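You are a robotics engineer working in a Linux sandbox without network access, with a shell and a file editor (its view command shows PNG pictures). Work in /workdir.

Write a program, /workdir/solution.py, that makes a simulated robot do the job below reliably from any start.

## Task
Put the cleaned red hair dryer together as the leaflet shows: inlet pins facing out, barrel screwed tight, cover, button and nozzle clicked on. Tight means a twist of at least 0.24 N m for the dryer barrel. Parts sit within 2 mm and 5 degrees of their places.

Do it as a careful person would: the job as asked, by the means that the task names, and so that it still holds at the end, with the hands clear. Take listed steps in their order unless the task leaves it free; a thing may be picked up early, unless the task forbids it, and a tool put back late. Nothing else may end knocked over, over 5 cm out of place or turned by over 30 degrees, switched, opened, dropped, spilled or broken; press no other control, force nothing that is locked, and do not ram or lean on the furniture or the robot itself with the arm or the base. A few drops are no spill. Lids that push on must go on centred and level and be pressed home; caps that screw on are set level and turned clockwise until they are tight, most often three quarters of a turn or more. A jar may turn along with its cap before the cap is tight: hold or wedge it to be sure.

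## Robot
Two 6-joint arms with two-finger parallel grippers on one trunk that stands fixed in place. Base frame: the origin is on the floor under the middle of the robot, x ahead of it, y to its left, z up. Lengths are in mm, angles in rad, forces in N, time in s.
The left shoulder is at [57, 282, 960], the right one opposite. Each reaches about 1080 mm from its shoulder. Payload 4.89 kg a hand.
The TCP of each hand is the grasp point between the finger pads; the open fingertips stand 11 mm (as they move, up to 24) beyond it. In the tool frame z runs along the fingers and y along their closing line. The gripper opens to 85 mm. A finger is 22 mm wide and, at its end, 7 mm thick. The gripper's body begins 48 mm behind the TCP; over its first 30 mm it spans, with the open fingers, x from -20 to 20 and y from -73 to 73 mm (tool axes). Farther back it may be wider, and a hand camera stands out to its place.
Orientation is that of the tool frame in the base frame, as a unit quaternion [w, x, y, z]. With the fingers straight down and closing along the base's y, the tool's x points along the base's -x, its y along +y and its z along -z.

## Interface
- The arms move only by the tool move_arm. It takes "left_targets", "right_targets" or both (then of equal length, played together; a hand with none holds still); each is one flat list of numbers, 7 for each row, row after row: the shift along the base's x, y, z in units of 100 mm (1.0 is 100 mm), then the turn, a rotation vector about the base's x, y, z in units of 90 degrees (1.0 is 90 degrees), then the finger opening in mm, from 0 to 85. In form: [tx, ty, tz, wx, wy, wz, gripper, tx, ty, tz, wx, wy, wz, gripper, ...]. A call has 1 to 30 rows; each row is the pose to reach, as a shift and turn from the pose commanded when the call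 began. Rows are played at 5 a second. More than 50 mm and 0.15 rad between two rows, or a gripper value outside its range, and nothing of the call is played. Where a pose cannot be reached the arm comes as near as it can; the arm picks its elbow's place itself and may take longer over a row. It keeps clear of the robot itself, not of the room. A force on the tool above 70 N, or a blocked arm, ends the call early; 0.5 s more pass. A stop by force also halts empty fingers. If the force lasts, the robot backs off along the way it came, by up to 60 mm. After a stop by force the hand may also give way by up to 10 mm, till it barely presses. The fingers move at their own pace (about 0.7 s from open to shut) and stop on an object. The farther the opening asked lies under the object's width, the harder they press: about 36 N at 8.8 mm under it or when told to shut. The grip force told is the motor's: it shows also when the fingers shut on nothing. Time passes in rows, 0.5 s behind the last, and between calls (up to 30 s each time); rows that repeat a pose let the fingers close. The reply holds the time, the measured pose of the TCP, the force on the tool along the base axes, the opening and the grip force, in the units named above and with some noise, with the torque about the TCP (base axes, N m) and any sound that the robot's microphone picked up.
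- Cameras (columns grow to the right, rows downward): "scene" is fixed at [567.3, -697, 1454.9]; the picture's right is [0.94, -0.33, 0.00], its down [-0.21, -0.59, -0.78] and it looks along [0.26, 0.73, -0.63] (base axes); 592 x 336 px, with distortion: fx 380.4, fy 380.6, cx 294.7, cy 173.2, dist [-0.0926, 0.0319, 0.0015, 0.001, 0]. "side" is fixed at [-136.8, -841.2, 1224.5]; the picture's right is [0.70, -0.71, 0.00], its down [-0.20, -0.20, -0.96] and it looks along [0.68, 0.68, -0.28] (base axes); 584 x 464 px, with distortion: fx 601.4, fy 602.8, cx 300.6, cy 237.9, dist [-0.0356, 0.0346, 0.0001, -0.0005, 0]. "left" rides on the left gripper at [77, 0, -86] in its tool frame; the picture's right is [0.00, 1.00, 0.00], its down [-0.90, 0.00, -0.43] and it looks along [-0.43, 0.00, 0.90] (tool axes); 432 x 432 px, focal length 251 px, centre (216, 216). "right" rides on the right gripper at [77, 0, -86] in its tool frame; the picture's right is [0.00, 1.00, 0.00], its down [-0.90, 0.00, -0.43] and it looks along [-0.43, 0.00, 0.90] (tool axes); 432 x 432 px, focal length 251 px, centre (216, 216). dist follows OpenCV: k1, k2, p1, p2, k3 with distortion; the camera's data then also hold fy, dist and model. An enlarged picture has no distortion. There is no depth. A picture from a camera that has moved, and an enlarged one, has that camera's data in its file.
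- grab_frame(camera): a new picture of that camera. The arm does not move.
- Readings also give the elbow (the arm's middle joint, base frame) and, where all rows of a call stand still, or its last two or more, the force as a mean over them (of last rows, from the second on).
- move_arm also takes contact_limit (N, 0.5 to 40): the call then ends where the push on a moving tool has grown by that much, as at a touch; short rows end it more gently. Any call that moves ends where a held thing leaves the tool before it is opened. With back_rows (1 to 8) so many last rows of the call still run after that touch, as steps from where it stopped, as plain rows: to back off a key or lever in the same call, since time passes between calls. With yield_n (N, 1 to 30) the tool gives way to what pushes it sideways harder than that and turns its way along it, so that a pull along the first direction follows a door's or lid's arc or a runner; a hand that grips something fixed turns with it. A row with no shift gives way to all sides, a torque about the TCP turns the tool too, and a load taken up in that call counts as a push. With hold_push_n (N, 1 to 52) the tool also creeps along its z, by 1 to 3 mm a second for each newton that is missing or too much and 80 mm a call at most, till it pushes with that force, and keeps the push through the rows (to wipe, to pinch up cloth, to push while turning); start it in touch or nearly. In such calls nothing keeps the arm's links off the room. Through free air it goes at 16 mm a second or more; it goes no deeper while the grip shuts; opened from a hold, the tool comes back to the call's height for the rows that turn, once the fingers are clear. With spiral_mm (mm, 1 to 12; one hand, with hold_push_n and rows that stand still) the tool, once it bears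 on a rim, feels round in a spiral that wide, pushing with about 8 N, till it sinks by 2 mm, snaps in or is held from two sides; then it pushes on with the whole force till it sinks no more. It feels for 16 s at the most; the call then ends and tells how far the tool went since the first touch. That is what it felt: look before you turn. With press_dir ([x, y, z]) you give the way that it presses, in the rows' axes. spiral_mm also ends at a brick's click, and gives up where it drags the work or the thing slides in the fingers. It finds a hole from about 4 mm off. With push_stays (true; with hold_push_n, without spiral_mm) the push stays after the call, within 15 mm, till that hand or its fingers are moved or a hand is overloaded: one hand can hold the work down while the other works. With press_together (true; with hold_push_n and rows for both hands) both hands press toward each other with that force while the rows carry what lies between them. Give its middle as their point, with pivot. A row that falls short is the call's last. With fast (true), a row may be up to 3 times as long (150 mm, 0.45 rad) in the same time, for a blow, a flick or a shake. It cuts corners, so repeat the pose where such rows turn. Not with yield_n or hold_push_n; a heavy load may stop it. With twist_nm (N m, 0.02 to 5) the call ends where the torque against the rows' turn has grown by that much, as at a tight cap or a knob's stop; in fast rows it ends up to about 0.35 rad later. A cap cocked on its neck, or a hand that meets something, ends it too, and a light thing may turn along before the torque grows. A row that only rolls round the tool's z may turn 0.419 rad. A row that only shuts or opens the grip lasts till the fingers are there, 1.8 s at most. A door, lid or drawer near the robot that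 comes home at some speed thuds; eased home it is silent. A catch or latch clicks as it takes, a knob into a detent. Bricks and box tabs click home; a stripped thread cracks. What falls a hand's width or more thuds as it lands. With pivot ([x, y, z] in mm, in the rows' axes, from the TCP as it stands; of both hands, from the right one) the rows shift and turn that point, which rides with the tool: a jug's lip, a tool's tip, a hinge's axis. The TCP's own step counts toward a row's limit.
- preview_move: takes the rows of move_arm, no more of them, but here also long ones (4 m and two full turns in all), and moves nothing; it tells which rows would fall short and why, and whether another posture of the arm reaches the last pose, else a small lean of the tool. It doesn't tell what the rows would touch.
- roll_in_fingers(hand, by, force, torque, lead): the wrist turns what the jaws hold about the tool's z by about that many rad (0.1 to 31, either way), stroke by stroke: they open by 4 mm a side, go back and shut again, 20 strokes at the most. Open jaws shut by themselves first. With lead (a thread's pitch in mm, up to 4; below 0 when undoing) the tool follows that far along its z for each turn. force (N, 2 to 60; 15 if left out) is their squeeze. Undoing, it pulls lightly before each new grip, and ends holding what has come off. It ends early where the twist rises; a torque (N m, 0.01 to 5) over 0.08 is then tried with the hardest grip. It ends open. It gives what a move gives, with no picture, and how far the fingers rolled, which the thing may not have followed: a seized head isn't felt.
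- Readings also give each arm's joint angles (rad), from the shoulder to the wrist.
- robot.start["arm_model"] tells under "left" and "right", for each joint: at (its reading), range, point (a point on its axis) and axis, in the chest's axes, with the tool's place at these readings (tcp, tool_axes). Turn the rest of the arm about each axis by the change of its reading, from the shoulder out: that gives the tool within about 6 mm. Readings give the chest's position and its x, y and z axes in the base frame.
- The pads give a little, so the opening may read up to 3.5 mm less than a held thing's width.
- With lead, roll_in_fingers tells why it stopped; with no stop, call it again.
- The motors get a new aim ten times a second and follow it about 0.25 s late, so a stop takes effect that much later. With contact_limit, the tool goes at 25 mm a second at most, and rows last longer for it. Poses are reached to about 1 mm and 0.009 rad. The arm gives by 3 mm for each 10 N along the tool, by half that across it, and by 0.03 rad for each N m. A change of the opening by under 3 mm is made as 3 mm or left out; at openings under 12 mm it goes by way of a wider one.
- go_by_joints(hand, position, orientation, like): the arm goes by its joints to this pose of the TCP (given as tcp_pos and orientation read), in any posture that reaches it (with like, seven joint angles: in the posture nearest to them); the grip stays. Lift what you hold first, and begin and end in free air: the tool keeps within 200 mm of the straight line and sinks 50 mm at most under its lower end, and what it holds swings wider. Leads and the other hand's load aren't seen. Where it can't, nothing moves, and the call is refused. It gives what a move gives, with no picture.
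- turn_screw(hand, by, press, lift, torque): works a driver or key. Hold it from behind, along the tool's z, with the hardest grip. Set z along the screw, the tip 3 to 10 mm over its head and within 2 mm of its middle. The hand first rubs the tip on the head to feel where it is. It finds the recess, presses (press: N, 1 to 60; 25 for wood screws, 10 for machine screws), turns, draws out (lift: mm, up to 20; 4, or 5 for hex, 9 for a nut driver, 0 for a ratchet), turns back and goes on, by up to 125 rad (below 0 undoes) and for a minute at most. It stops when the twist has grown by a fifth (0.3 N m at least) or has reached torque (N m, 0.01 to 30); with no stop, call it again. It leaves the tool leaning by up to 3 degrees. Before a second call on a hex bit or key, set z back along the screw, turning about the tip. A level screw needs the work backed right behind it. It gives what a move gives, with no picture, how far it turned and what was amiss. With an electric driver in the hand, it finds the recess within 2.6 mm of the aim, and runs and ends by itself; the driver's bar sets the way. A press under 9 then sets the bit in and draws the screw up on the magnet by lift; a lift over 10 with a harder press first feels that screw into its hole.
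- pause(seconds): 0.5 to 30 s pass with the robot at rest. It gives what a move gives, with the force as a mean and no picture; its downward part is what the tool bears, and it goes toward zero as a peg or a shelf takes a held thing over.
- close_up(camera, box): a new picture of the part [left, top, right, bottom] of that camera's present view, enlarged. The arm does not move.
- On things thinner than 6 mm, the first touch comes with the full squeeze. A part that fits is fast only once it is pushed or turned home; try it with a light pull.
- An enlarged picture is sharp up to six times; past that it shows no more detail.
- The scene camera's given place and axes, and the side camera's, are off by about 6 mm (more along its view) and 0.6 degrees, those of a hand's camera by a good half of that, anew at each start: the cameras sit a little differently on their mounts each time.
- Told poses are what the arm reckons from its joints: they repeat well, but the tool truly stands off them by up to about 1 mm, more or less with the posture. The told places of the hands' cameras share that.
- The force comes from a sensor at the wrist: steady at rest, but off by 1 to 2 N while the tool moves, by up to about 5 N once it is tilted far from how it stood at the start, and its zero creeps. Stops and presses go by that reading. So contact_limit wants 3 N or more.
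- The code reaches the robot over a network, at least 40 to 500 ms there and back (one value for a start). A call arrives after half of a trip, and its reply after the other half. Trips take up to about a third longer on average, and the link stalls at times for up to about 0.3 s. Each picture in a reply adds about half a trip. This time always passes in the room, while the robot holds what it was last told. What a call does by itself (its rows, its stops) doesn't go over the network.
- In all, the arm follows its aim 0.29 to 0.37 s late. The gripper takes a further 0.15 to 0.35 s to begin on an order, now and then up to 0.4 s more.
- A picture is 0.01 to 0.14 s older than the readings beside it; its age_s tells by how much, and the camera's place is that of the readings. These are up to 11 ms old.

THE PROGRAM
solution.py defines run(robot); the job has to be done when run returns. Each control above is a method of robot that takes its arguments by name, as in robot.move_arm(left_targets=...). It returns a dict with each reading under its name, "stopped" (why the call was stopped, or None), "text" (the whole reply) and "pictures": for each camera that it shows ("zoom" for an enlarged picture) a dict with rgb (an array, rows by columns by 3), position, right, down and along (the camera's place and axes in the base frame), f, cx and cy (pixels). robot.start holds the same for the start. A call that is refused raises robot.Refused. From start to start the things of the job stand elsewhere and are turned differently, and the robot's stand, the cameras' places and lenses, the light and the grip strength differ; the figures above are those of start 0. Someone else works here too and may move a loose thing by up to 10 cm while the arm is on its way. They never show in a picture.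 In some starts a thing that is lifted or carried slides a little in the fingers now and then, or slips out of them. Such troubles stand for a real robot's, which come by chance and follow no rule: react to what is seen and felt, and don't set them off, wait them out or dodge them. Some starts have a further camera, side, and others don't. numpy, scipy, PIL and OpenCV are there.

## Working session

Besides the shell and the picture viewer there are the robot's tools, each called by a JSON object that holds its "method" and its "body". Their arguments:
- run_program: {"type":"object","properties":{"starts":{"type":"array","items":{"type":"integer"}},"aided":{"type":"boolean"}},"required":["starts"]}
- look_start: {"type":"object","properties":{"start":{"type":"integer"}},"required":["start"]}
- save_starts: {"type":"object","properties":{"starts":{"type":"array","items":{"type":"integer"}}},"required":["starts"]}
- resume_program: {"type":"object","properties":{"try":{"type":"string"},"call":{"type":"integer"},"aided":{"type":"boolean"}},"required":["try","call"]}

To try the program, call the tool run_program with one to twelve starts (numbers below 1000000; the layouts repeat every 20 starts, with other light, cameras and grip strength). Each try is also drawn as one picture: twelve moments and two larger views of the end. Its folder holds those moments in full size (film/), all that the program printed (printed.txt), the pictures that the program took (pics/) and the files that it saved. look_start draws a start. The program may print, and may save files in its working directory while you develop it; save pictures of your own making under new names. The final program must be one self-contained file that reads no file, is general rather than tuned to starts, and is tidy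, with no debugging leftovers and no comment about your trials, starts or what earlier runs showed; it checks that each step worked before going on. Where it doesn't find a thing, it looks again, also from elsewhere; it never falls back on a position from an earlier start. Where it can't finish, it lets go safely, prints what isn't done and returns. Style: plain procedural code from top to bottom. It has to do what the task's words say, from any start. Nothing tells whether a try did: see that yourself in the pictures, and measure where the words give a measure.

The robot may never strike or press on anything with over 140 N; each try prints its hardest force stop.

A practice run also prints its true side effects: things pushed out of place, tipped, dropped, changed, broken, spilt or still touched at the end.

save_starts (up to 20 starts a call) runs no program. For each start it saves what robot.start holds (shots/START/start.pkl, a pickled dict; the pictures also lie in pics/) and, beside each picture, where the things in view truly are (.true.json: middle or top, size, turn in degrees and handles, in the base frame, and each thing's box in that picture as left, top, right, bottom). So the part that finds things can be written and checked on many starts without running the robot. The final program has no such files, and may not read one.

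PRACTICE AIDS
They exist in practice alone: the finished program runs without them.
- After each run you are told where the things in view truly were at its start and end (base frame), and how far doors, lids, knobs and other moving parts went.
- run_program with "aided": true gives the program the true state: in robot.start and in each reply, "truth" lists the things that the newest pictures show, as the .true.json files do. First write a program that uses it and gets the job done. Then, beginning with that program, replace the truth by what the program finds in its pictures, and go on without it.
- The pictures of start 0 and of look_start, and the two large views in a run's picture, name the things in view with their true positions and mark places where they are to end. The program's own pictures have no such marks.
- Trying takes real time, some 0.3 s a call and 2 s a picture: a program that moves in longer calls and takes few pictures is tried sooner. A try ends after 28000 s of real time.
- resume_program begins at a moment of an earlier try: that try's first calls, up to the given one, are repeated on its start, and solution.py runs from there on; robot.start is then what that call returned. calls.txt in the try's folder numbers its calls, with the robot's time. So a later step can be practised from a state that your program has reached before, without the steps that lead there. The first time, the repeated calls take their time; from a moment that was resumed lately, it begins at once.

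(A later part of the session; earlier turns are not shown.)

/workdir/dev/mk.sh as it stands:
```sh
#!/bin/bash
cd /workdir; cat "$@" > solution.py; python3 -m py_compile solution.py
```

```bash
cd /workdir && cat src/80_handle.py
```

```text
# ---------------------------------------------------------------- handling parts

SQUEEZE = 9.0  # how far under a part's width the fingers are told to close
TIGHT, PITCH = 0.35, 4.0  # the twist for the barrel in N m, and its thread's lead
BORE_STEP = 43.0  # how far over its seat the barrel is when the narrow part of its bore meets the sleeve's top


def gripping(hand):
    return reading(hand, "width") > OPENING[hand] + 3


def check_grip(hand):
    if hand in HELD and not gripping(hand):
        raise Trouble(f"the {HELD[hand][0]} has slipped out of the fingers")


def feel_way(hand, goal, step=3.0, limit=4.0):
    """Goes toward the goal till the hand meets something; gives how far short of the goal it stopped."""
    way = unit(goal[:3, 3] - AIM[hand][:3, 3])
    play(hand, line(AIM[hand], goal, step), contact_limit=limit)
    check_grip(hand)
    return float((goal[:3, 3] - tool_pose(hand)[:3, 3]) @ way)


def move_straight(hand, goal, step=8.0):
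    follow(hand, line(AIM[hand], goal, step))


def withdraw(hand, distance=45.0):
    """Draws the hand back along its fingers."""
    play(hand, line(AIM[hand], tool_pose(hand) @ shift(z=-distance), 8))


def take(plan, views):
    """Goes over the part, looks once more, grips it and lifts it."""
    name, hand, grasp = plan["name"], plan["hand"], plan["grasp"]
    model, others = MODELS[name], screens_of(name, WHERE[name])
    FAILED.append(WHERE[name] @ plan["approach"])
    travel(hand, WHERE[name] @ plan["approach"] @ shift(z=-40), plan["opening"])
    view = picture_of(hand, skin_of(name))
    pose = fit(model, WHERE[name], views + [view] * 3, others, (1.2, 0.7, 0.4), (0.02,) * 3 + (100, 100, 0.5))
    if agreement(model, pose, [view], others, 0.7) < 0.2:
        raise Trouble(f"the {name} is no longer under the fingers")
    WHERE[name] = pose
    move_straight(hand, pose @ plan["approach"] @ shift(z=-36))
    if feel_way(hand, pose @ plan["approach"], 4) > 3:
        raise Trouble(f"the fingers met something on their way to the {name}")
    set_fingers(hand, grasp["width"] - SQUEEZE)
    if abs(reading(hand, "width") - grasp["width"] + 0.5) > 3.5:
        set_fingers(hand, plan["opening"])
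        raise Trouble(f"the fingers did not close on the {name}")
    held = inv(tool_pose(hand)) @ pose @ plan["approach"] @ inv(grasp["pose"])
    HELD[hand] = name, shift(y=(inv(grasp["pose"]) - held)[1, 3]) @ held
    forget(name)
    FAILED.pop()
    LINK["heard"].clear()
    move_straight(hand, raised(hand, AIM[hand], AIM[hand][2, 3] + 22), 6)


def measure_held(hand):
    """Measures how the part sits in the fingers, where it may have swung or slid."""
    check_grip(hand)
    name, pose = HELD[hand]
    model, tool = MODELS[name], tool_pose(hand)
    view = seen_in(tool, picture_of(hand, skin_of(name, tool @ pose), 12))
    best, sure = pose, 0.25
    for k, (slide, swing) in enumerate([(0, 0), *product((0, 3, 8), (0, 8, -8, 16, -16, 26, -26))]):
        start = shift(z=slide) @ about((tip_length(OPENING[hand]) - 8) * Z, turn(Y, swing)) @ pose
        found = fit(model, start, [view], widths=(3, 2) * (k > 0) + (1.1, 0.6, 0.4, 0.3), stiff=(0.3, 0.3, 0.3, 3, 1.5, 1))
        score = agreement(model, found, [view]) * (0.93 if k else 1)
        sure, best = max((sure, best), (score, found), key=lambda option: option[0])
        if sure > 0.62:
            break
    HELD[hand] = name, best


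def measure_base(hand, base, least=0.2):
    """Measures, past the held part, just where an assembled one stands; gives whether that shows well enough."""
    (name, held), model = HELD[hand], MODELS[base]
    others = screens_of(base, WHERE[base]) + [(MODELS[name], tool_pose(hand) @ held)]
    view = picture_of(hand, skin_of(base))
    best, sure = None, least
    for k, step in enumerate([np.zeros(3), *circle(2.5, 0, n=6)]):  # the two arms differ by a few mm
        found = fit(model, shift(*step) @ WHERE[base], [view], others, (1.5, 0.8, 0.4), (0.5, 0.5, 30, 1e6, 1e6, 1))
        score = agreement(model, found, [view], others) * (0.86 if k else 1)
        if score > sure:
            best, sure = levelled(found), score
        if sure > 0.56:
            break
    if best is not None and base == "housing":
        move_assembly(best @ inv(WHERE[base]))
    elif best is not None:
        WHERE[base] = best
    return best is not None


def let_go(hand, extra=10.0):
    name, pose = HELD.pop(hand)
    WHERE[name] = tool_pose(hand) @ pose
    set_fingers(hand, float(reading(hand, "width")) + extra)


def stand_down(hand, rest):
    """Sets what the hand holds down on a free spot, turned as rest says."""
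    measure_held(hand)
    (name, held), width = HELD[hand], float(reading(hand, "width"))
    pose = choose_spot(hand, name, held, width, rest, free_spots(hand, []), relief(), -0.7)
    if pose is None:
        raise Trouble(f"there is no free spot for the {name}")
    travel(hand, shift(z=14) @ pose @ inv(held))
    measure_held(hand)
    if feel_way(hand, shift(z=-3) @ pose @ inv(HELD[hand][1]), 2) > 10:
        raise Trouble(f"something is in the way of the {name}")
    let_go(hand, 14)
    withdraw(hand)


def press(hand, force, rows=10, **options):
    play(hand, [AIM[hand]] * rows, hold_push_n=force, press_dir=[0, 0, -1], **options)


def drag(name):
    """Slides a part that the fingers can't get round to a better place, by pressing lightly on its top."""
    plan = plan_dragging(name)
    if plan is None:
        raise Trouble(f"the fingers have no way to take the {name}")
    hand, start, end = plan
    FAILED.append(end)
    travel(hand, shift(z=30) @ start, 0)
    if feel_way(hand, shift(z=-7) @ start) < 1:
        raise Trouble(f"the {name} is no longer under the fingers")
    way = shift(*end[:3, 3] - start[:3, 3])
    play(hand, line(AIM[hand], way @ AIM[hand], 4), hold_push_n=7, press_dir=[0, 0, -1])
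    move_straight(hand, shift(z=30) @ tool_pose(hand))
    WHERE[name] = way @ WHERE[name]
    MEASURED.discard(name)


def height_over(hand, seat):
    return (tool_pose(hand) @ HELD[hand][1])[2, 3] - seat[2, 3]


def lower_barrel(hand, seat):
    """Lowers the barrel over the loose sleeve onto its thread; gives whether it got there.

    Where it sticks it is twisted to and fro, since a hard push would wedge the sleeve in its bore.
    """
    snug = PARTS["dryer barrel"]["snug"]
    on_sleeve = placed(seat, (*WHERE["heat sleeve"][:2, 3], seat[2, 3] + BORE_STEP)) @ inv(HELD[hand][1])
    feel_way(hand, shift(z=3) @ on_sleeve)
    if feel_way(hand, shift(z=-6) @ on_sleeve, 0.8) > 2:
        press(hand, 8, 3, spiral_mm=2)
    for _ in range(4):
        feel_way(hand, shift(z=snug - 3) @ seat @ inv(HELD[hand][1]))
        if height_over(hand, seat) > snug + 1.5:
            twists = [about(AIM[hand][:3, 3], turn(Z, 20 * np.sin(k * np.pi / 8))) for k in range(1, 17)]
            play(hand, [twist @ AIM[hand] for twist in twists], hold_push_n=6, press_dir=[0, 0, -1])
        if height_over(hand, seat) < snug + 1.5:
            return True
        measure_held(hand)
        move_straight(hand, shift(z=height_over(hand, seat) + 1.5) @ seat @ inv(HELD[hand][1]))
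    return False


def lower_in(hand, seat):
    """Lowers the held part into its seat by feel; gives whether it got as deep as the fingers can take it."""
    name = HELD[hand][0]
    joint, snug, drop = (PARTS[name][key] for key in ("joint", "snug", "drop"))
    guided = guided_height(name)

    def lowered_to(level):
        return shift(z=level - height_over(hand, seat)) @ tool_pose(hand)

    feel_way(hand, shift(z=drop - 3) @ seat @ inv(HELD[hand][1]))
    if height_over(hand, seat) > snug + 1.5:
        measure_held(hand)
    if height_over(hand, seat) > snug + 1.5:
        feel_way(hand, lowered_to(drop - 3), 3, 12)
    if height_over(hand, seat) > guided:
        press(hand, 15, 3, spiral_mm=2.5)
        check_grip(hand)
    if height_over(hand, seat) > guided:
        return False
    if joint == "push" and height_over(hand, seat) > drop + 1:
        feel_way(hand, lowered_to(drop), 2, 30)
    if joint == "click":
        feel_way(hand, lowered_to(-13), 2, 40)
    return True


def touch_top(hand, name, force=0.0):
    """Touches the top of a part in its seat, first pressing on it with the force; gives how far it stands too high."""
    point, opening = PARTS[name]["top"]
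    down = about(AIM[hand][:3, 3], align(AIM[hand][:3, 2], -Z)) @ AIM[hand]
    home = placed(down, apply(seat_poses(name)[0], point) + tip_length(opening) * Z)
    over = shift(z=max(0.0, skin_of(name)[:, 2].max() - apply(seat_poses(name)[0], point)[2]) + 6) @ home
    move_straight(hand, shift(z=max(0.0, over[2, 3] - tool_pose(hand)[2, 3])) @ tool_pose(hand))
    follow(hand, line(AIM[hand], over, 8) + [over] * 3, opening)
    if feel_way(hand, shift(z=-5) @ home, 2) > 1 and force:
        press(hand, force)
        move_straight(hand, shift(z=4) @ tool_pose(hand), 4)
        feel_way(hand, shift(z=-5) @ home, 2)
    excess = tool_pose(hand)[2, 3] - home[2, 3]
    WHERE[name] = placed(levelled(WHERE[name]), seat_poses(name)[0][:3, 3] + excess * Z)
    if 0 < opening < 15:  # so that the fingers don't take along what stands between them
        set_fingers(hand, 18)
    move_straight(hand, over)
    return excess


def turn_barrel(hand, name, sense):
    """Turns the barrel stroke by stroke, on (1) or off (-1); gives whether the twist has risen to tight."""
    place = PARTS[name]["pinches"][0]
    down = about(AIM[hand][:3, 3], align(AIM[hand][:3, 2], -Z)) @ AIM[hand]
    tool = placed(down, (*seat_poses(name)[0][:2, 3], WHERE[name][2, 3] + place["anchor"][2] + 12))
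    set_fingers(hand, place["width"] + 12)
    move_straight(hand, tool)
    for _ in range(3):
        reply = act("roll_in_fingers", hand=hand, by=8 * sense, force=30, torque=TIGHT + (sense < 0), lead=PITCH * sense)
        if reply["stopped"]:
            break
    AIM[hand] = tool_pose(hand)
    set_fingers(hand, place["width"] + 12)
    move_straight(hand, tool)
    return "torque asked" in str(reply["stopped"])


def has_clicked():
    return any("snap" in sound or "click" in sound for sound in LINK["heard"])


def make_fast(hand, name):
    """Finishes the joint of a part that was just let go in its seat; gives whether it now sits right."""
    joint = PARTS[name]["joint"]
    if joint == "screw":
        if turn_barrel(hand, name, 1) and abs(touch_top(hand, name)) < 1.8:
            return True
        turn_barrel(hand, name, -1)
        return False
    for force in dict(loose=(0, 15), push=(25, 45), click=(0, 45, 52))[joint]:
        excess = touch_top(hand, name, force)
        if not -3 < excess < guided_height(name) + 1:
            return False
        if excess < 1.4 and (joint != "click" or has_clicked()):
            return True
    return excess < (3 if joint == "click" and has_clicked() else 1.8)


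def pins_face_out(name):
    pose = WHERE[name]
    view = close_view(name, [], sign_normal(name, pose))
    pose = fit(MODELS[name], pose, [view], screens_of(name, pose), (1.2, 0.7, 0.4), (0.5, 0.5, 30, 1e6, 1e6, 3))
    contrast = sign_strength(name, pose, [view]) or 0.0
    return contrast > PARTS[name]["sign"][2] and angle(sign_normal(name, pose), WHERE["housing"][:3, 0]) < 10


def finish(hand, name):
    """Makes fast a part that stands in its seat under the hand, and checks it; gives whether it is in."""
    if not make_fast(hand, name) or (name == "cord inlet" and not pins_face_out(name)):
        return False
    WHERE[name] = placed(WHERE[name], seat_poses(name)[0][:3, 3])
    ASSEMBLED.append(name)
    return True


def reach_over(name):
    """Brings an empty hand over a part that stands in its seat; gives that hand."""
    grasp = next(g for g in grasps(name) if g["fitting"])
    for hand in HANDS:
        choice = choose_seat(hand, name, inv(grasp["pose"]), grasp["width"], 30, relief([name, *ASSEMBLED]))
        if choice:
            height = max(30, rise_over_seat(name)) + 15
            travel(hand, shift(z=height) @ seat_poses(name)[choice[1]] @ grasp["pose"], grasp["width"] + 10)
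            return hand
    raise Trouble(f"no hand gets over the {name}")


def hover_pose(hand, over, aside):
    """A pose near the given one from which the camera sees the seat past the held part, with a clear way back."""
    maps, width = relief(), float(reading(hand, "width"))
    for back, up in product((aside, 15, 0), (0, 15, 30)):
        above = shift(z=up) @ over
        way = line(above, above @ shift(x=-back), 10)
        if all(clearance(hand, pose, width, maps, HELD[hand], 6) >= 4 for pose in way):
            return way[-1]
    raise Trouble(f"the {hand} hand has no room over the seat of the {HELD[hand][0]}")


def fit_in(hand):
    """Carries the held part over its seat, measures both, lowers it in, makes it fast and checks it."""
    name, width = HELD[hand][0], float(reading(hand, "width"))
    rise = rise_over_seat(name)
    choice = choose_seat(hand, name, HELD[hand][1], width, rise, relief(ASSEMBLED))
    if choice is None:
        raise Trouble(f"the {hand} arm does not get the {name} to its seat")

    def goal(height):
        return shift(z=height) @ seat_poses(name)[choice[1]] @ inv(HELD[hand][1])

    for attempt in range(3):
        travel(hand, hover_pose(hand, goal(rise + 20), 40 - 5 * attempt))
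        measure_held(hand)
        if angle(goal(0)[:3, 2], -Z) > 14 or not posture(hand, goal(rise + 4)):
            raise Trouble(f"the {name} has swung in the fingers")
        if not measure_base(hand, PARTS[name]["base"]):
            if attempt < 2:
                continue
            MEASURED.discard("housing")
            raise Trouble(f"the seat of the {name} is not where it was")
        if name == "dryer barrel" and not measure_base(hand, "heat sleeve", 0.45):
            ASSEMBLED.remove("heat sleeve")
            forget("heat sleeve")
            raise Trouble("the heat sleeve is no longer in its place")
        over = goal(max(rise + 12, AIM[hand][2, 3] - goal(0)[2, 3]))
        follow(hand, line(AIM[hand], over, 15) + line(over, goal(rise + 4), 6))
        if (lower_barrel if name == "dryer barrel" else lower_in)(hand, seat_poses(name)[choice[1]]):
            break
        move_straight(hand, shift(z=goal(rise + 15)[2, 3] - AIM[hand][2, 3]) @ AIM[hand])
    else:
        raise Trouble(f"the {name} does not go into its seat")
    play(hand, [shift(z=0.3) @ tool_pose(hand)] * 2)
    let_go(hand, 8)
    if not finish(hand, name):
        raise Trouble(f"the {name} does not sit right")


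def empty_hand(hand):
    """Sets down whatever the hand still holds, as gently as it can be done, and lifts the hand into free air."""
    if hand in HELD and gripping(hand):
        play(hand, line(AIM[hand], raised(hand, AIM[hand], AIM[hand][2, 3] + 30), 8))
        as_held = align((tool_pose(hand) @ HELD[hand][1])[2, :3], Z)
        for rest in (np.eye(4), as_held):
            try:
                return stand_down(hand, rest)
            except Trouble as trouble:
                print(trouble)
        if gripping(hand):
            play(hand, line(AIM[hand], placed(AIM[hand], (*AIM[hand][:2, 3], ROOM["table"])), 10), contact_limit=5)
            let_go(hand)
    if hand in HELD:
        name, held = HELD.pop(hand)
        FALLEN[name] = middle_of(name, tool_pose(hand) @ held)
    if AIM[hand][2, 3] < ROOM["table"] + 200:
        withdraw(hand, 35)
        play(hand, line(AIM[hand], raised(hand, AIM[hand], ROOM["table"] + 200), 15))
```

```bash
cd /workdir && cat src/00_head.py src/60_motion.py src/75_look.py
```

```text
"""Assembles the red hair dryer in the order of its leaflet.

Parts are found in the hand cameras by matching small edge models, stood upright where they lie or are out of
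reach, measured again in the fingers, fitted by feel and checked by eye. Lengths are in mm, angles in degrees.
"""
from functools import lru_cache
from itertools import product

import cv2
import numpy as np
from scipy.spatial import cKDTree
from scipy.spatial.transform import Rotation

HANDS = ("left", "right")
X, Y, Z = np.eye(3)


# ---------------------------------------------------------------- poses (4 x 4 matrices)

def unit(v):
    v = np.asarray(v, float)
    return v / (np.linalg.norm(v, axis=-1, keepdims=True) + 1e-12)


def shift(x=0.0, y=0.0, z=0.0):
    pose = np.eye(4)
    pose[:3, 3] = x, y, z
    return pose


def spin(rotvec):
    """A turn about the origin, given as a rotation vector in rad."""
    pose = np.eye(4)
    pose[:3, :3] = cv2.Rodrigues(np.asarray(rotvec, float))[0]
    return pose


def turn(axis, degrees):
    return spin(unit(axis) * np.radians(degrees))


def about(point, motion):
    """The same motion with its centre moved to the point."""
    return shift(*point) @ motion @ shift(*-np.asarray(point, float))


def placed(pose, point):
    pose = pose.copy()
    pose[:3, 3] = point
    return pose


def inv(pose):
    return np.linalg.inv(pose)


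def apply(pose, points):
    return np.asarray(points) @ pose[:3, :3].T + pose[:3, 3]


def rotvec_between(start, end):
    return Rotation.from_matrix(end[:3, :3] @ start[:3, :3].T).as_rotvec()


def angle(a, b):
    return np.degrees(np.arccos(np.clip(unit(a) @ unit(b), -1, 1)))


def heading(v):
    return np.degrees(np.arctan2(v[1], v[0]))


def align(a, b):
    """The shortest turn that takes direction a to direction b."""
    axis = np.cross(unit(a), unit(b))
    if np.linalg.norm(axis) < 1e-6:
        axis = np.cross(a, X if abs(unit(a)[0]) < 0.9 else Y)
    return turn(axis, angle(a, b))


def levelled(pose):
    """The pose with its small tilt taken out."""
    return about(pose[:3, 3], align(pose[:3, 2], Z)) @ pose


def between(start, end, share):
    pose = spin(rotvec_between(start, end) * share) @ start
    return placed(pose, start[:3, 3] + share * (end[:3, 3] - start[:3, 3]))


# ---------------------------------------------------------------- moving and looking

LINK = dict(robot=None, reading={}, heard=[])
AIM = {}  # the pose that each hand was last told to take
OPENING = {}  # the opening that each hand was last told to have


class Trouble(Exception):
    """A step did not go as planned; the caller looks again and tries anew."""


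def act(control, **arguments):
    robot = LINK["robot"]
    try:
        reply = getattr(robot, control)(**arguments)
    except robot.Refused as refusal:
        raise Trouble(f"{control} was refused: {refusal}") from refusal
    LINK["reading"].update(reply)
    LINK["heard"].append(str(reply.get("heard")))
    return reply


def reading(hand, what):
    return np.array(LINK["reading"][f"{hand}_{what}"], float)


def tool_pose(hand):
    pose = shift(*reading(hand, "tcp_pos"))
    pose[:3, :3] = Rotation.from_quat(np.roll(reading(hand, "orientation"), -1)).as_matrix()
    return pose


def play(hand, poses, opening=None, **options):
    """Plays up to 30 poses as one call, and keeps track of where the hand is aimed."""
    start = AIM[hand]
    opening = OPENING[hand] = OPENING[hand] if opening is None else float(np.clip(opening, 0, 85))
    rows = [[*(pose[:3, 3] - start[:3, 3]) / 100, *rotvec_between(start, pose) / (np.pi / 2), opening] for pose in poses]
    reply = act("move_arm", **{f"{hand}_targets": [float(v) for row in rows for v in row]}, **options)
    now = tool_pose(hand)
    strayed = (np.linalg.norm(now[:3, 3] - poses[-1][:3, 3]) > 2.5
               or np.linalg.norm(rotvec_between(now, poses[-1])) > 0.02)
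    if reply["stopped"] or "hold_push_n" in options:
        AIM[hand] = now
    elif np.linalg.norm(reading(hand, "ft_force")) > 7:  # the arm gives way, but keeps its aim
        AIM[hand] = poses[-1]
    else:
        AIM[hand] = now if strayed else between(poses[-1], now, 0.25)
    return reply


def follow(hand, poses, opening=None, **options):
    """Plays any number of poses through free air."""
    for k in range(0, len(poses), 28):
        reply = play(hand, poses[k:k + 28], opening, **options)
        if reply["stopped"]:
            raise Trouble(f"the {hand} arm was stopped: {reply['stopped']}")
    if np.linalg.norm(tool_pose(hand)[:3, 3] - poses[-1][:3, 3]) > 8:
        raise Trouble(f"the {hand} arm fell short of its goal")


def line(start, end, step):
    count = int(np.clip(np.linalg.norm(end[:3, 3] - start[:3, 3]) / step + 1, 1, 28))
    count = max(count, int(np.linalg.norm(rotvec_between(start, end)) / 0.1) + 1)
    return [between(start, end, k / count) for k in range(1, count + 1)]


def set_fingers(hand, opening):
    return play(hand, [AIM[hand]] * 3, opening)


def travel(hand, goal, opening=None):
    """Takes the hand and what it holds to the goal, clear of everything; the fingers take the opening on the way."""
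    other = other_hand(hand)
    if np.linalg.norm(AIM[other][:3, 3] - parked(other)[:3, 3]) > 30 and not np.allclose(goal, parked(hand)):
        travel(other, parked(other))
    width, maps = float(reading(hand, "width")), relief()
    openings = width, width if opening is None else opening
    way = find_way(hand, AIM[hand], goal, openings, maps, HELD.get(hand))
    if way is None:
        raise Trouble(f"the {hand} arm has no clear way")
    rise, across, descent = way
    if rise and openings[1] > width + 3:
        follow(hand, rise)
    else:
        across = rise + across
    if not descent or clearance(hand, goal, max(openings), over_loose_parts(maps), HELD.get(hand), 10):
        follow(hand, across + descent, opening)
    else:
        follow(hand, across + across[-1:] * (3 - len(across)), opening)
        follow(hand, descent, contact_limit=10)


def photograph(hand, box):
    """An enlarged picture of a box of the hand camera's view, with the fingers noted as hiding part of it."""
    picture = act("close_up", camera=hand, box=[int(v) for v in box])["pictures"]["zoom"]
    view = make_view(picture, tool_pose(hand) @ EYE[hand])
    return dict(view, tint=TINT[hand], screens=[(gripper_shape(round(float(reading(hand, "width")))), tool_pose(hand))])


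def calibrate(hand):
    """Measures how the hand's camera sits, from how it sees the open fingers."""
    pads, EYE[hand] = open_pads_shape(), CAMERA
    boxes = ((80, 170, 352, 432), (60, 245, 195, 380), (237, 245, 372, 380))
    views = [dict(photograph(hand, box), eye=CAMERA, screens=[]) for box in boxes]
    rough = [fit(pads, shift(*offset), views[:1], widths=(4, 3, 2, 1.2, 0.6), stiff=(0.02,) * 3 + (30,) * 3)
             for offset in ((0, 0, 0), (4, 0, 0), (-4, 0, 0), (0, 4, 0), (0, -4, 0))]
    pose = max(rough, key=lambda p: agreement(pads, p, views[:1]))
    pose = fit(pads, pose, views, widths=(0.8, 0.5, 0.3, 0.25, 0.2))
    if agreement(pads, pose, views, width=0.25) < 0.45:
        raise Trouble(f"the {hand} camera does not make out the fingers")
    EYE[hand] = inv(pose) @ CAMERA


def picture_of(hand, points, border=10.0):
    """A picture that just takes in the points and a border round them."""
    q = apply(inv(tool_pose(hand) @ EYE[hand]), points)
    depth = np.maximum(q[:, 2:], 20)
    uv = 216 + 251 * q[:, :2] / depth
    size = int(np.clip(np.ptp(uv, axis=0).max() + 2 * border * 251 / depth.mean(), 72, 432))
    corner = np.clip((uv.min(0) + uv.max(0) - size) / 2, 0, 432 - size).astype(int)
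    return photograph(hand, [*corner, *(corner + size)])


def in_sight(eye, points, heights):
    """The share of the points that nothing in the height map hides from the eye."""
    rays = points[:, None] + np.arange(8, 200, 3.0)[:, None] * unit(eye - points)[:, None]
    return np.mean(np.all(rays[..., 2] > heights[cells(rays)], axis=1))


def viewpoint(hand, points, seen_from=(), without=(), facing=None, slant=40.0):
    """A tool pose whose camera sees the points well, from another side than the rays seen_from, and its ray; or None."""
    maps, clear = over_loose_parts(relief()), height_map(without)
    middle = (points.min(0) + points.max(0)) / 2
    spread = np.linalg.norm(points - middle, axis=1).max()
    probes = points[::max(1, len(points) // 24)]
    options = []
    for yaw, pitch, row, distance in product(range(-150, 180, 20), (10, -5, -20, -35), (120, 195), range(200, 401, 40)):
        tool = turn(Z, yaw) @ turn(Y, pitch) @ DOWN
        ray = unit((tool @ CAMERA)[:3, :3] @ (0, (row - 216) / 251, 1))
        tool = placed(tool, middle - distance * ray - apply(tool, CAMERA[:3, 3]))
        if spread / distance > (0.42 if row < 150 else 0.27) or not posture(hand, tool):
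            continue
        apart = min([angle(ray, d) for d in seen_from] + [50])
        cost = (distance / 120 + abs(angle(ray, -Z) - slant) / 25 + (50 - apart) / 10
                + np.linalg.norm(rotvec_between(AIM[hand], tool)) * 0.25
                + (0 if facing is None else angle(-ray, facing) / 12))
        options.append((cost, tool, ray))
    best = None
    for cost, tool, ray in sorted(options, key=lambda o: o[0]):
        if best and cost > best[0]:
            break
        if clearance(hand, tool, 85, maps, height=17) >= 20:
            cost += 6 * (1 - in_sight(apply(tool, CAMERA[:3, 3]), probes, clear))
            if best is None or cost < best[0]:
                best = cost, tool, ray
    return best and best[1:]


def overview(hand, tool):
    """A sharp picture of all that the camera sees in front of the fingers from this pose, joined from four."""
    travel(hand, tool, 85)
    parts = [[photograph(hand, (left, top, left + 144, top + 144)) for left in (72, 216)] for top in (0, 144)]
    first, rgb = parts[0][0], np.vstack([np.hstack([view["rgb"] for view in row]) for row in parts])
    view = make_view(dict(rgb=rgb, f=first["f"], cx=first["centre"][0], cy=first["centre"][1]), first["eye"])
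    seam = slice(len(rgb) // 2 - 3, len(rgb) // 2 + 3)  # each quarter has an exposure of its own
    view["gx"][:, seam] = view["gy"][seam] = 0
    TINT[hand] = np.median(hues_and_lightness(rgb)[0], (0, 1))
    return dict(view, tint=TINT[hand], screens=first["screens"])


def over_table(y):
    return placed(turn(Y, -8) @ DOWN, (725, y, ROOM["table"] + 395))


# ---------------------------------------------------------------- finding the housing and the parts

SEARCH_ORDER = ("dryer barrel", "handle cover", "lint filter", "fan switch", "heat switch", "dryer nozzle", "dryer motor",
                "heater coil", "heat sleeve", "hair guard", "front grille", "fan wheel", "cord inlet", "cool button")
MEASURED = set()  # the things whose poses come from close pictures
REFUTED = {name: [] for name in PARTS}  # places where a part seemed to be from afar, but not from close by
FALLEN = {}  # for a part that has slipped out of the fingers and has not been measured since: where that happened


def close_view(name, rays, facing=None):
    """A picture of a thing from another side than the rays so far; its ray is added to them."""
    points = skin_of(name)
    hands = HANDS if middle_of(name)[1] > 0 else HANDS[::-1]
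    for hand in hands:
        found = viewpoint(hand, points, rays, [name], facing)
        if found:
            travel(hand, found[0], 85)
            rays.append(found[1])
            return picture_of(hand, points, 22)
    raise Trouble(f"no camera gets a view of the {name}")


def move_assembly(change):
    for name in ASSEMBLED:
        WHERE[name] = change @ WHERE[name]


def measure_housing():
    """Measures the housing from two sides; gives whether it is about where it was noted."""
    rays = []
    views = [close_view("housing", rays) for _ in range(2)]
    others = screens_of("housing", WHERE["housing"])
    pose = levelled(fit(MODELS["housing"], WHERE["housing"], views, others, stiff=LEVEL))
    if agreement(MODELS["housing"], pose, views, others) < 0.35:
        return False
    move_assembly(pose @ inv(WHERE["housing"]))
    return True


def find_housing():
    """Searches for the housing from above, unless it still stands where it was noted, and measures it."""
    if "housing" in WHERE and measure_housing():
        return
    for hand, y in (("left", 100), ("left", 250), ("right", -50), ("right", -200)):
        score, pose = search("housing", [overview(hand, over_table(y))])[0]
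        if score > 0.2:
            move_assembly(levelled(pose) @ inv(WHERE.setdefault("housing", levelled(pose))))
            if measure_housing():
                return
    raise Trouble("the housing is not seen")


def survey(attempt):
    """Pictures of the whole work area from above; each attempt takes them from other places."""
    aside = shift(*((0, 0), (-60, -60), (35, -30))[attempt % 3])
    rows = [("left", y) for y in (-20, 140, 300)] + [("right", y) for y in (-180, -340, -500)]
    return [overview(hand, aside @ over_table(WHERE["housing"][1, 3] + y)) for hand, y in rows]


def find_parts(views, first=None):
    """Checks the loose parts' noted places in the pictures, and searches for all parts that are not there."""
    for name in loose_parts():
        for view in views:
            evidence(view, in_place([name]))
        pose = fit(MODELS[name], WHERE[name], views, screens_of(name, WHERE[name]), (1.2, 0.8), (3,) * 6)
        if rated(name, pose, views) < 0.3 and not in_seat(name):
            forget(name)
    for name in sorted(SEARCH_ORDER, key=lambda part: part != first):
        if name not in WHERE:
            score, pose = search(name, views, avoid=REFUTED[name])[0]
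            if score < (0.42 if name in FALLEN else 0.22):
                rival, perch = search(name, views, FALLEN.get(name), 150, REFUTED[name], 20, perched=True)[0]
                if rival - 0.08 > score:
                    score, pose = rival - 0.08, perch
            if score > 0.22:
                WHERE[name] = pose


def forget(name):
    WHERE.pop(name, None)
    MEASURED.discard(name)


def best_pose(name, views):
    """The pose near the noted one that goes best with close pictures, and how well it does."""
    model, others = MODELS[name], screens_of(name, WHERE[name])
    found = [pose for _, pose in search(name, views, middle_of(name), 55, tries=6)[:3]]

    def best_fit(starts, widths):
        poses = [fit(model, start, views, others, widths) for start in starts if start is not None]
        return max(poses, key=lambda pose: rated(name, pose, views, widths[-1]))

    pose = best_fit([WHERE[name], *found], (3, 1.6, 0.8, 0.5))
    for _ in range(3):
        before, pose = pose, best_fit([pose @ alike for alike in PARTS[name]["alike"]], (1.0, 0.6, 0.4))
        if np.abs(apply(pose, model["corners"]) - apply(before, model["corners"])).max() < 1:
            break
    if angle(pose[:3, 2], Z) < 10:
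        level = fit(model, about(middle_of(name, pose), align(pose[:3, 2], Z)) @ pose, views, others, (1, 0.6, 0.4), LEVEL)
        if agreement(model, level, views, others) > 0.95 * agreement(model, pose, views, others):
            pose = levelled(level)
    return pose, agreement(model, pose, views, others)


def sign_normal(name, pose):
    return pose[:3, :3] @ PARTS[name]["sign"][0]["normals"][0, 0]


def sign_strength(name, pose, views):
    """The contrast across the rim of the part's sign where this pose has it; None if no picture looks at that face."""
    sign, normal, heights = PARTS[name]["sign"][0], sign_normal(name, pose), height_map([name])
    points, across = apply(pose, sign["points"]), np.cross(sign["tangents"] @ pose[:3, :3].T, normal)
    contrasts = []
    for view in views:
        ray = view["eye"][:3, 3] - points[0]
        if unit(ray) @ normal > 0.4 and in_sight(view["eye"][:3, 3], points, heights) > 0.9 and not screened(view, points).any():
            grey = np.log(cv2.GaussianBlur(view["rgb"].mean(2, np.float32), (0, 0), 0.25 * view["f"] / np.linalg.norm(ray)) + 8)
            profile = sample(grey, pixels(view, np.array([points + d * across for d in (-1.8, -0.6, 0.6, 1.8)])))
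            contrasts.append(float(np.mean(np.abs(np.dot((0.5, -1.5, 1.5, -0.5), profile)))))  # a step, not a slope
    return max(contrasts, default=None)


def right_way_round(name, pose, views):
    """The pose that has the part's sign on the right face; and, if that is still open, the side to look from next."""
    poses = [pose @ way for way in PARTS[name]["sign"][1]]
    shown = [sign_strength(name, way, views) for way in poses]
    strongest, likeliest = max(((s or 0.0, way) for s, way in zip(shown, poses)), key=lambda option: option[0])
    unseen = sorted((way for s, way in zip(shown, poses) if s is None), key=lambda way: -sign_normal(name, way)[2])
    if strongest > PARTS[name]["sign"][2] or not unseen:
        return likeliest, None
    facing = sign_normal(name, unseen[0])
    return unseen[0], (facing if facing[2] > -0.6 else None)


def inspect(name):
    """Measures a loose part from two sides or more. Gives the pictures, and whether it is known which way round it is."""
    rays, facing = [], None
    views = [close_view(name, rays)]
    while len(views) < 5:
        views.append(close_view(name, rays, facing))
        pose, sure = best_pose(name, views)
        others = [(MODELS[other], WHERE[other]) for other in loose_parts() if other in MEASURED - {name}]
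        if sure < (0.25 if len(views) == 2 else 0.38) or plausibility(name, pose, others, np.inf) < 0.6:
            if name not in MEASURED:
                REFUTED[name] = REFUTED[name][-1:] + [middle_of(name)]
            forget(name)
            raise Trouble(f"the {name} is not where it was")
        if PARTS[name]["sign"]:
            pose, facing = right_way_round(name, pose, views)
        if name == "cord inlet" and pose[2, 2] < -0.1:  # its top and its bottom are the same
            pose = pose @ about(13 * Z, turn(X, 180))
        WHERE[name] = pose
        if facing is None and (sure > 0.48 or len(views) > 2):
            break
    MEASURED.add(name)
    REFUTED[name] = []
    FALLEN.pop(name, None)
    return views, facing is None
```

```bash
cd /workdir && cat dev/log.py && dev/mk.sh src/*.py dev/log.py && cp -r src /tmp/src_038
```

```text
# ---- dev logging
import pickle, sys, time, traceback
np.set_printoptions(precision=2,suppress=True,linewidth=170)
CALLS=[0]; VIEWS=[]; DEPTH=[0]
def fmt(p): return f"{p[:3,3].round(1)} z{p[:3,2]} y{heading(p[:3,0]):.1f}"
def say(*a): print(f"{CALLS[0]:3d} {float(LINK['reading'].get('t',0)):5.0f}"+' '*DEPTH[0],*a)
_act=act
def act(control,**a):
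    r=_act(control,**a); CALLS[0]+=1
    if r.get('stopped') and 'force on the tool changed' not in r['stopped'] or r.get('heard'): say('  !',control,(r.get('stopped') or '')[:110],'heard',r.get('heard'))
    if control=='roll_in_fingers': say('  roll',r.get('fingers rolled'),r.get('strokes'))
    if a.get('hold_push_n')==6: say('  twist')
    if 'spiral_mm' in a: say('  spiral',' | '.join(r['text'].split('chest axes')[1].split('\n')[1:])[:200])
    return r
_photograph=photograph
def photograph(hand,box):
    v=_photograph(hand,box); v['tool'],v['width'],v['hand'],v['call']=tool_pose(hand),float(reading(hand,'width')),hand,CALLS[0]
    VIEWS.append(v); del VIEWS[:-6]
    RECORD.append(dict({k:v[k] for k in ('eye','f','centre','tool','width','hand','call','tint')},WHERE=dict(WHERE),HELD=dict(HELD),ASSEMBLED=list(ASSEMBLED),table=ROOM['table']))
    return v
RECORD=[]
def snap(tag,items,view):
    im=np.clip(255*(view['rgb']/255)**0.75,0,255).astype(np.uint8).copy()
    for model,pose in items:
        i=outline(model,pose,view['eye'][:3,3]); P=apply(pose,model['points'][i]); P=P[~screened(view,P)]
        for u,v in pixels(view,P): cv2.circle(im,(int(u*4-2),int(v*4-2)),4,(0,255,255),-1,cv2.LINE_AA,2)
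    cv2.imwrite(f'o{view["call"]:03d}_{tag.replace(" ","_")}.jpg',im[...,::-1])
STATE=('FALLEN','TINT','WHERE','HELD','AIM','OPENING','EYE','ROOM','ASSEMBLED','MEASURED','REFUTED','FAILED')
def checkpoint():
    import gzip; pickle.dump({k:globals()[k] for k in STATE},gzip.open(f'ck{CALLS[0]}.pkl.gz','wb',1))
def restore(robot,path,call):
    import gzip; LINK.update(robot=robot,reading=dict(robot.start)); CALLS[0]=call
    for k,v in pickle.load(gzip.open(path,'rb')).items():
        globals()[k].clear(); (globals()[k].extend if isinstance(v,list) else globals()[k].update)(v)
    MEASURED.add('housing')
def hook(fn,before=None,after=None):
    inner=globals()[fn]
    def outer(*a,**k):
        if before: before(*a,**k)
        DEPTH[0]+=1
        try: r=inner(*a,**k)
        finally: DEPTH[0]-=1
        if after: after(r,*a,**k)
        return r
    globals()[fn]=outer
LAST={}
def _adv(name): say('==',name); checkpoint()
hook('advance',_adv)
hook('find_housing',after=lambda r: say('housing',fmt(WHERE['housing'])))
hook('calibrate',after=lambda r,h: say('calibrated',h,(inv(CAMERA)@EYE[h])[:3,3]))
hook('search',after=lambda r,name,views,around=None,*a,**k: (around is None or k.get('perched')) and say('search',name,None if r[0][1] is None else fmt(r[0][1]),round(r[0][0],2),'perched'*k.get('perched',0)))
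def _best(r,name,views):
    say('pose',name,fmt(r[0]),round(r[1],2))
    for v in views[-2:]: snap('look '+name,[(MODELS[name],r[0])],v)
hook('best_pose',after=_best)
hook('sign_strength',after=lambda r,name,pose,views: r is not None and say('sign',sign_normal(name,pose),round(r,3)))
def _take(plan,views):
    g=plan['grasp']; t=WHERE[plan['name']]@plan['approach']
    say('take',plan['name'],plan['hand'],'w',g['width'],'open',plan['opening'],'tool',fmt(t),'rest',None if plan['rest'] is None else round(angle(plan['rest'][:3,2],Z)),'cost',round(plan['cost'],1))
hook('take',_take)
hook('agreement',after=lambda r,model,pose,views,*a,**k: LAST.update(agree=r,model=model,pose=pose) or (sys._getframe(2).f_code.co_name in ('take','measure_housing') and (say(sys._getframe(2).f_code.co_name,'sees',fmt(pose),round(r,2)),snap('pre',[(model,pose)],views[0]))))
def _base(r,hand,base,least=0.2):
    v=VIEWS[-1]; others=screens_of(base,WHERE[base])+[(MODELS[HELD[hand][0]],tool_pose(hand)@HELD[hand][1])]
    say('measure_base sees',base,fmt(WHERE[base]),r,round(_agree(MODELS[base],WHERE[base],[v],others),2)); snap('pre',[(MODELS[base],WHERE[base])],v)
hook('measure_base',after=_base)
def _held(r,hand):
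    n,p=HELD[hand]; v=VIEWS[-1]; d=p[:3,3]-LAST['held'][:3,3]
    say('held',fmt(p),'moved',d.round(1),round(angle(p[:3,2],LAST['held'][:3,2]),1),'sure',round(_agree(MODELS[n],v['tool']@p,[v]),2),'w',reading(hand,'width')); snap('held '+n,[(MODELS[n],v['tool']@p)],v)
_agree=agreement
hook('measure_held',lambda hand: LAST.update(held=HELD[hand][1]),_held)
def _feel(r,hand,goal,step=3.,limit=4.):
    at=(inv(WHERE['housing'])@tool_pose(hand)@HELD[hand][1])[:3,3] if hand in HELD else ''
    say('feel',limit,'short',round(r,1),at,'F',reading(hand,'ft_force'))
hook('feel_way',after=_feel)
hook('touch_top',after=lambda r,hand,name,force=0: say('touch',force,'excess',round(r,2)))
hook('plan_dragging',after=lambda r,name: say('drag',name,r and (r[0],fmt(r[1]),(r[2]-r[1])[:3,3])))
hook('stand_down',lambda hand,rest: say('stand down'))
hook('survey',lambda attempt: say('survey',attempt))
hook('empty_hand',lambda hand: (hand in HELD or AIM[hand][2,3]<940) and say('empty',hand,hand in HELD,reading(hand,'width')))
_run=run
def run(robot):
    sys.stdout=open('log.txt','w',1)
    try:
        if 'RESUME' in globals():
            restore(robot,*RESUME)
            if 'UNTIL' in globals():
                lo=left_over; globals()['left_over']=lambda: [] if UNTIL in ASSEMBLED else lo()
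            globals().get('EXPERIMENT',assemble)()
            for hand in HANDS: empty_hand(hand); travel(hand,parked(hand),85)
        else: _run(robot)
    except Exception: traceback.print_exc(file=sys.stdout)
    finally:
        say('END',time.process_time()); pickle.dump(RECORD,open('record.pkl','wb')); sys.stdout.close(); sys.stdout=sys.__stdout__
        print(''.join(l[:110].rstrip()+'\n' for l in open('log.txt') if not l[:3].strip().isdigit())[-1200:])
```

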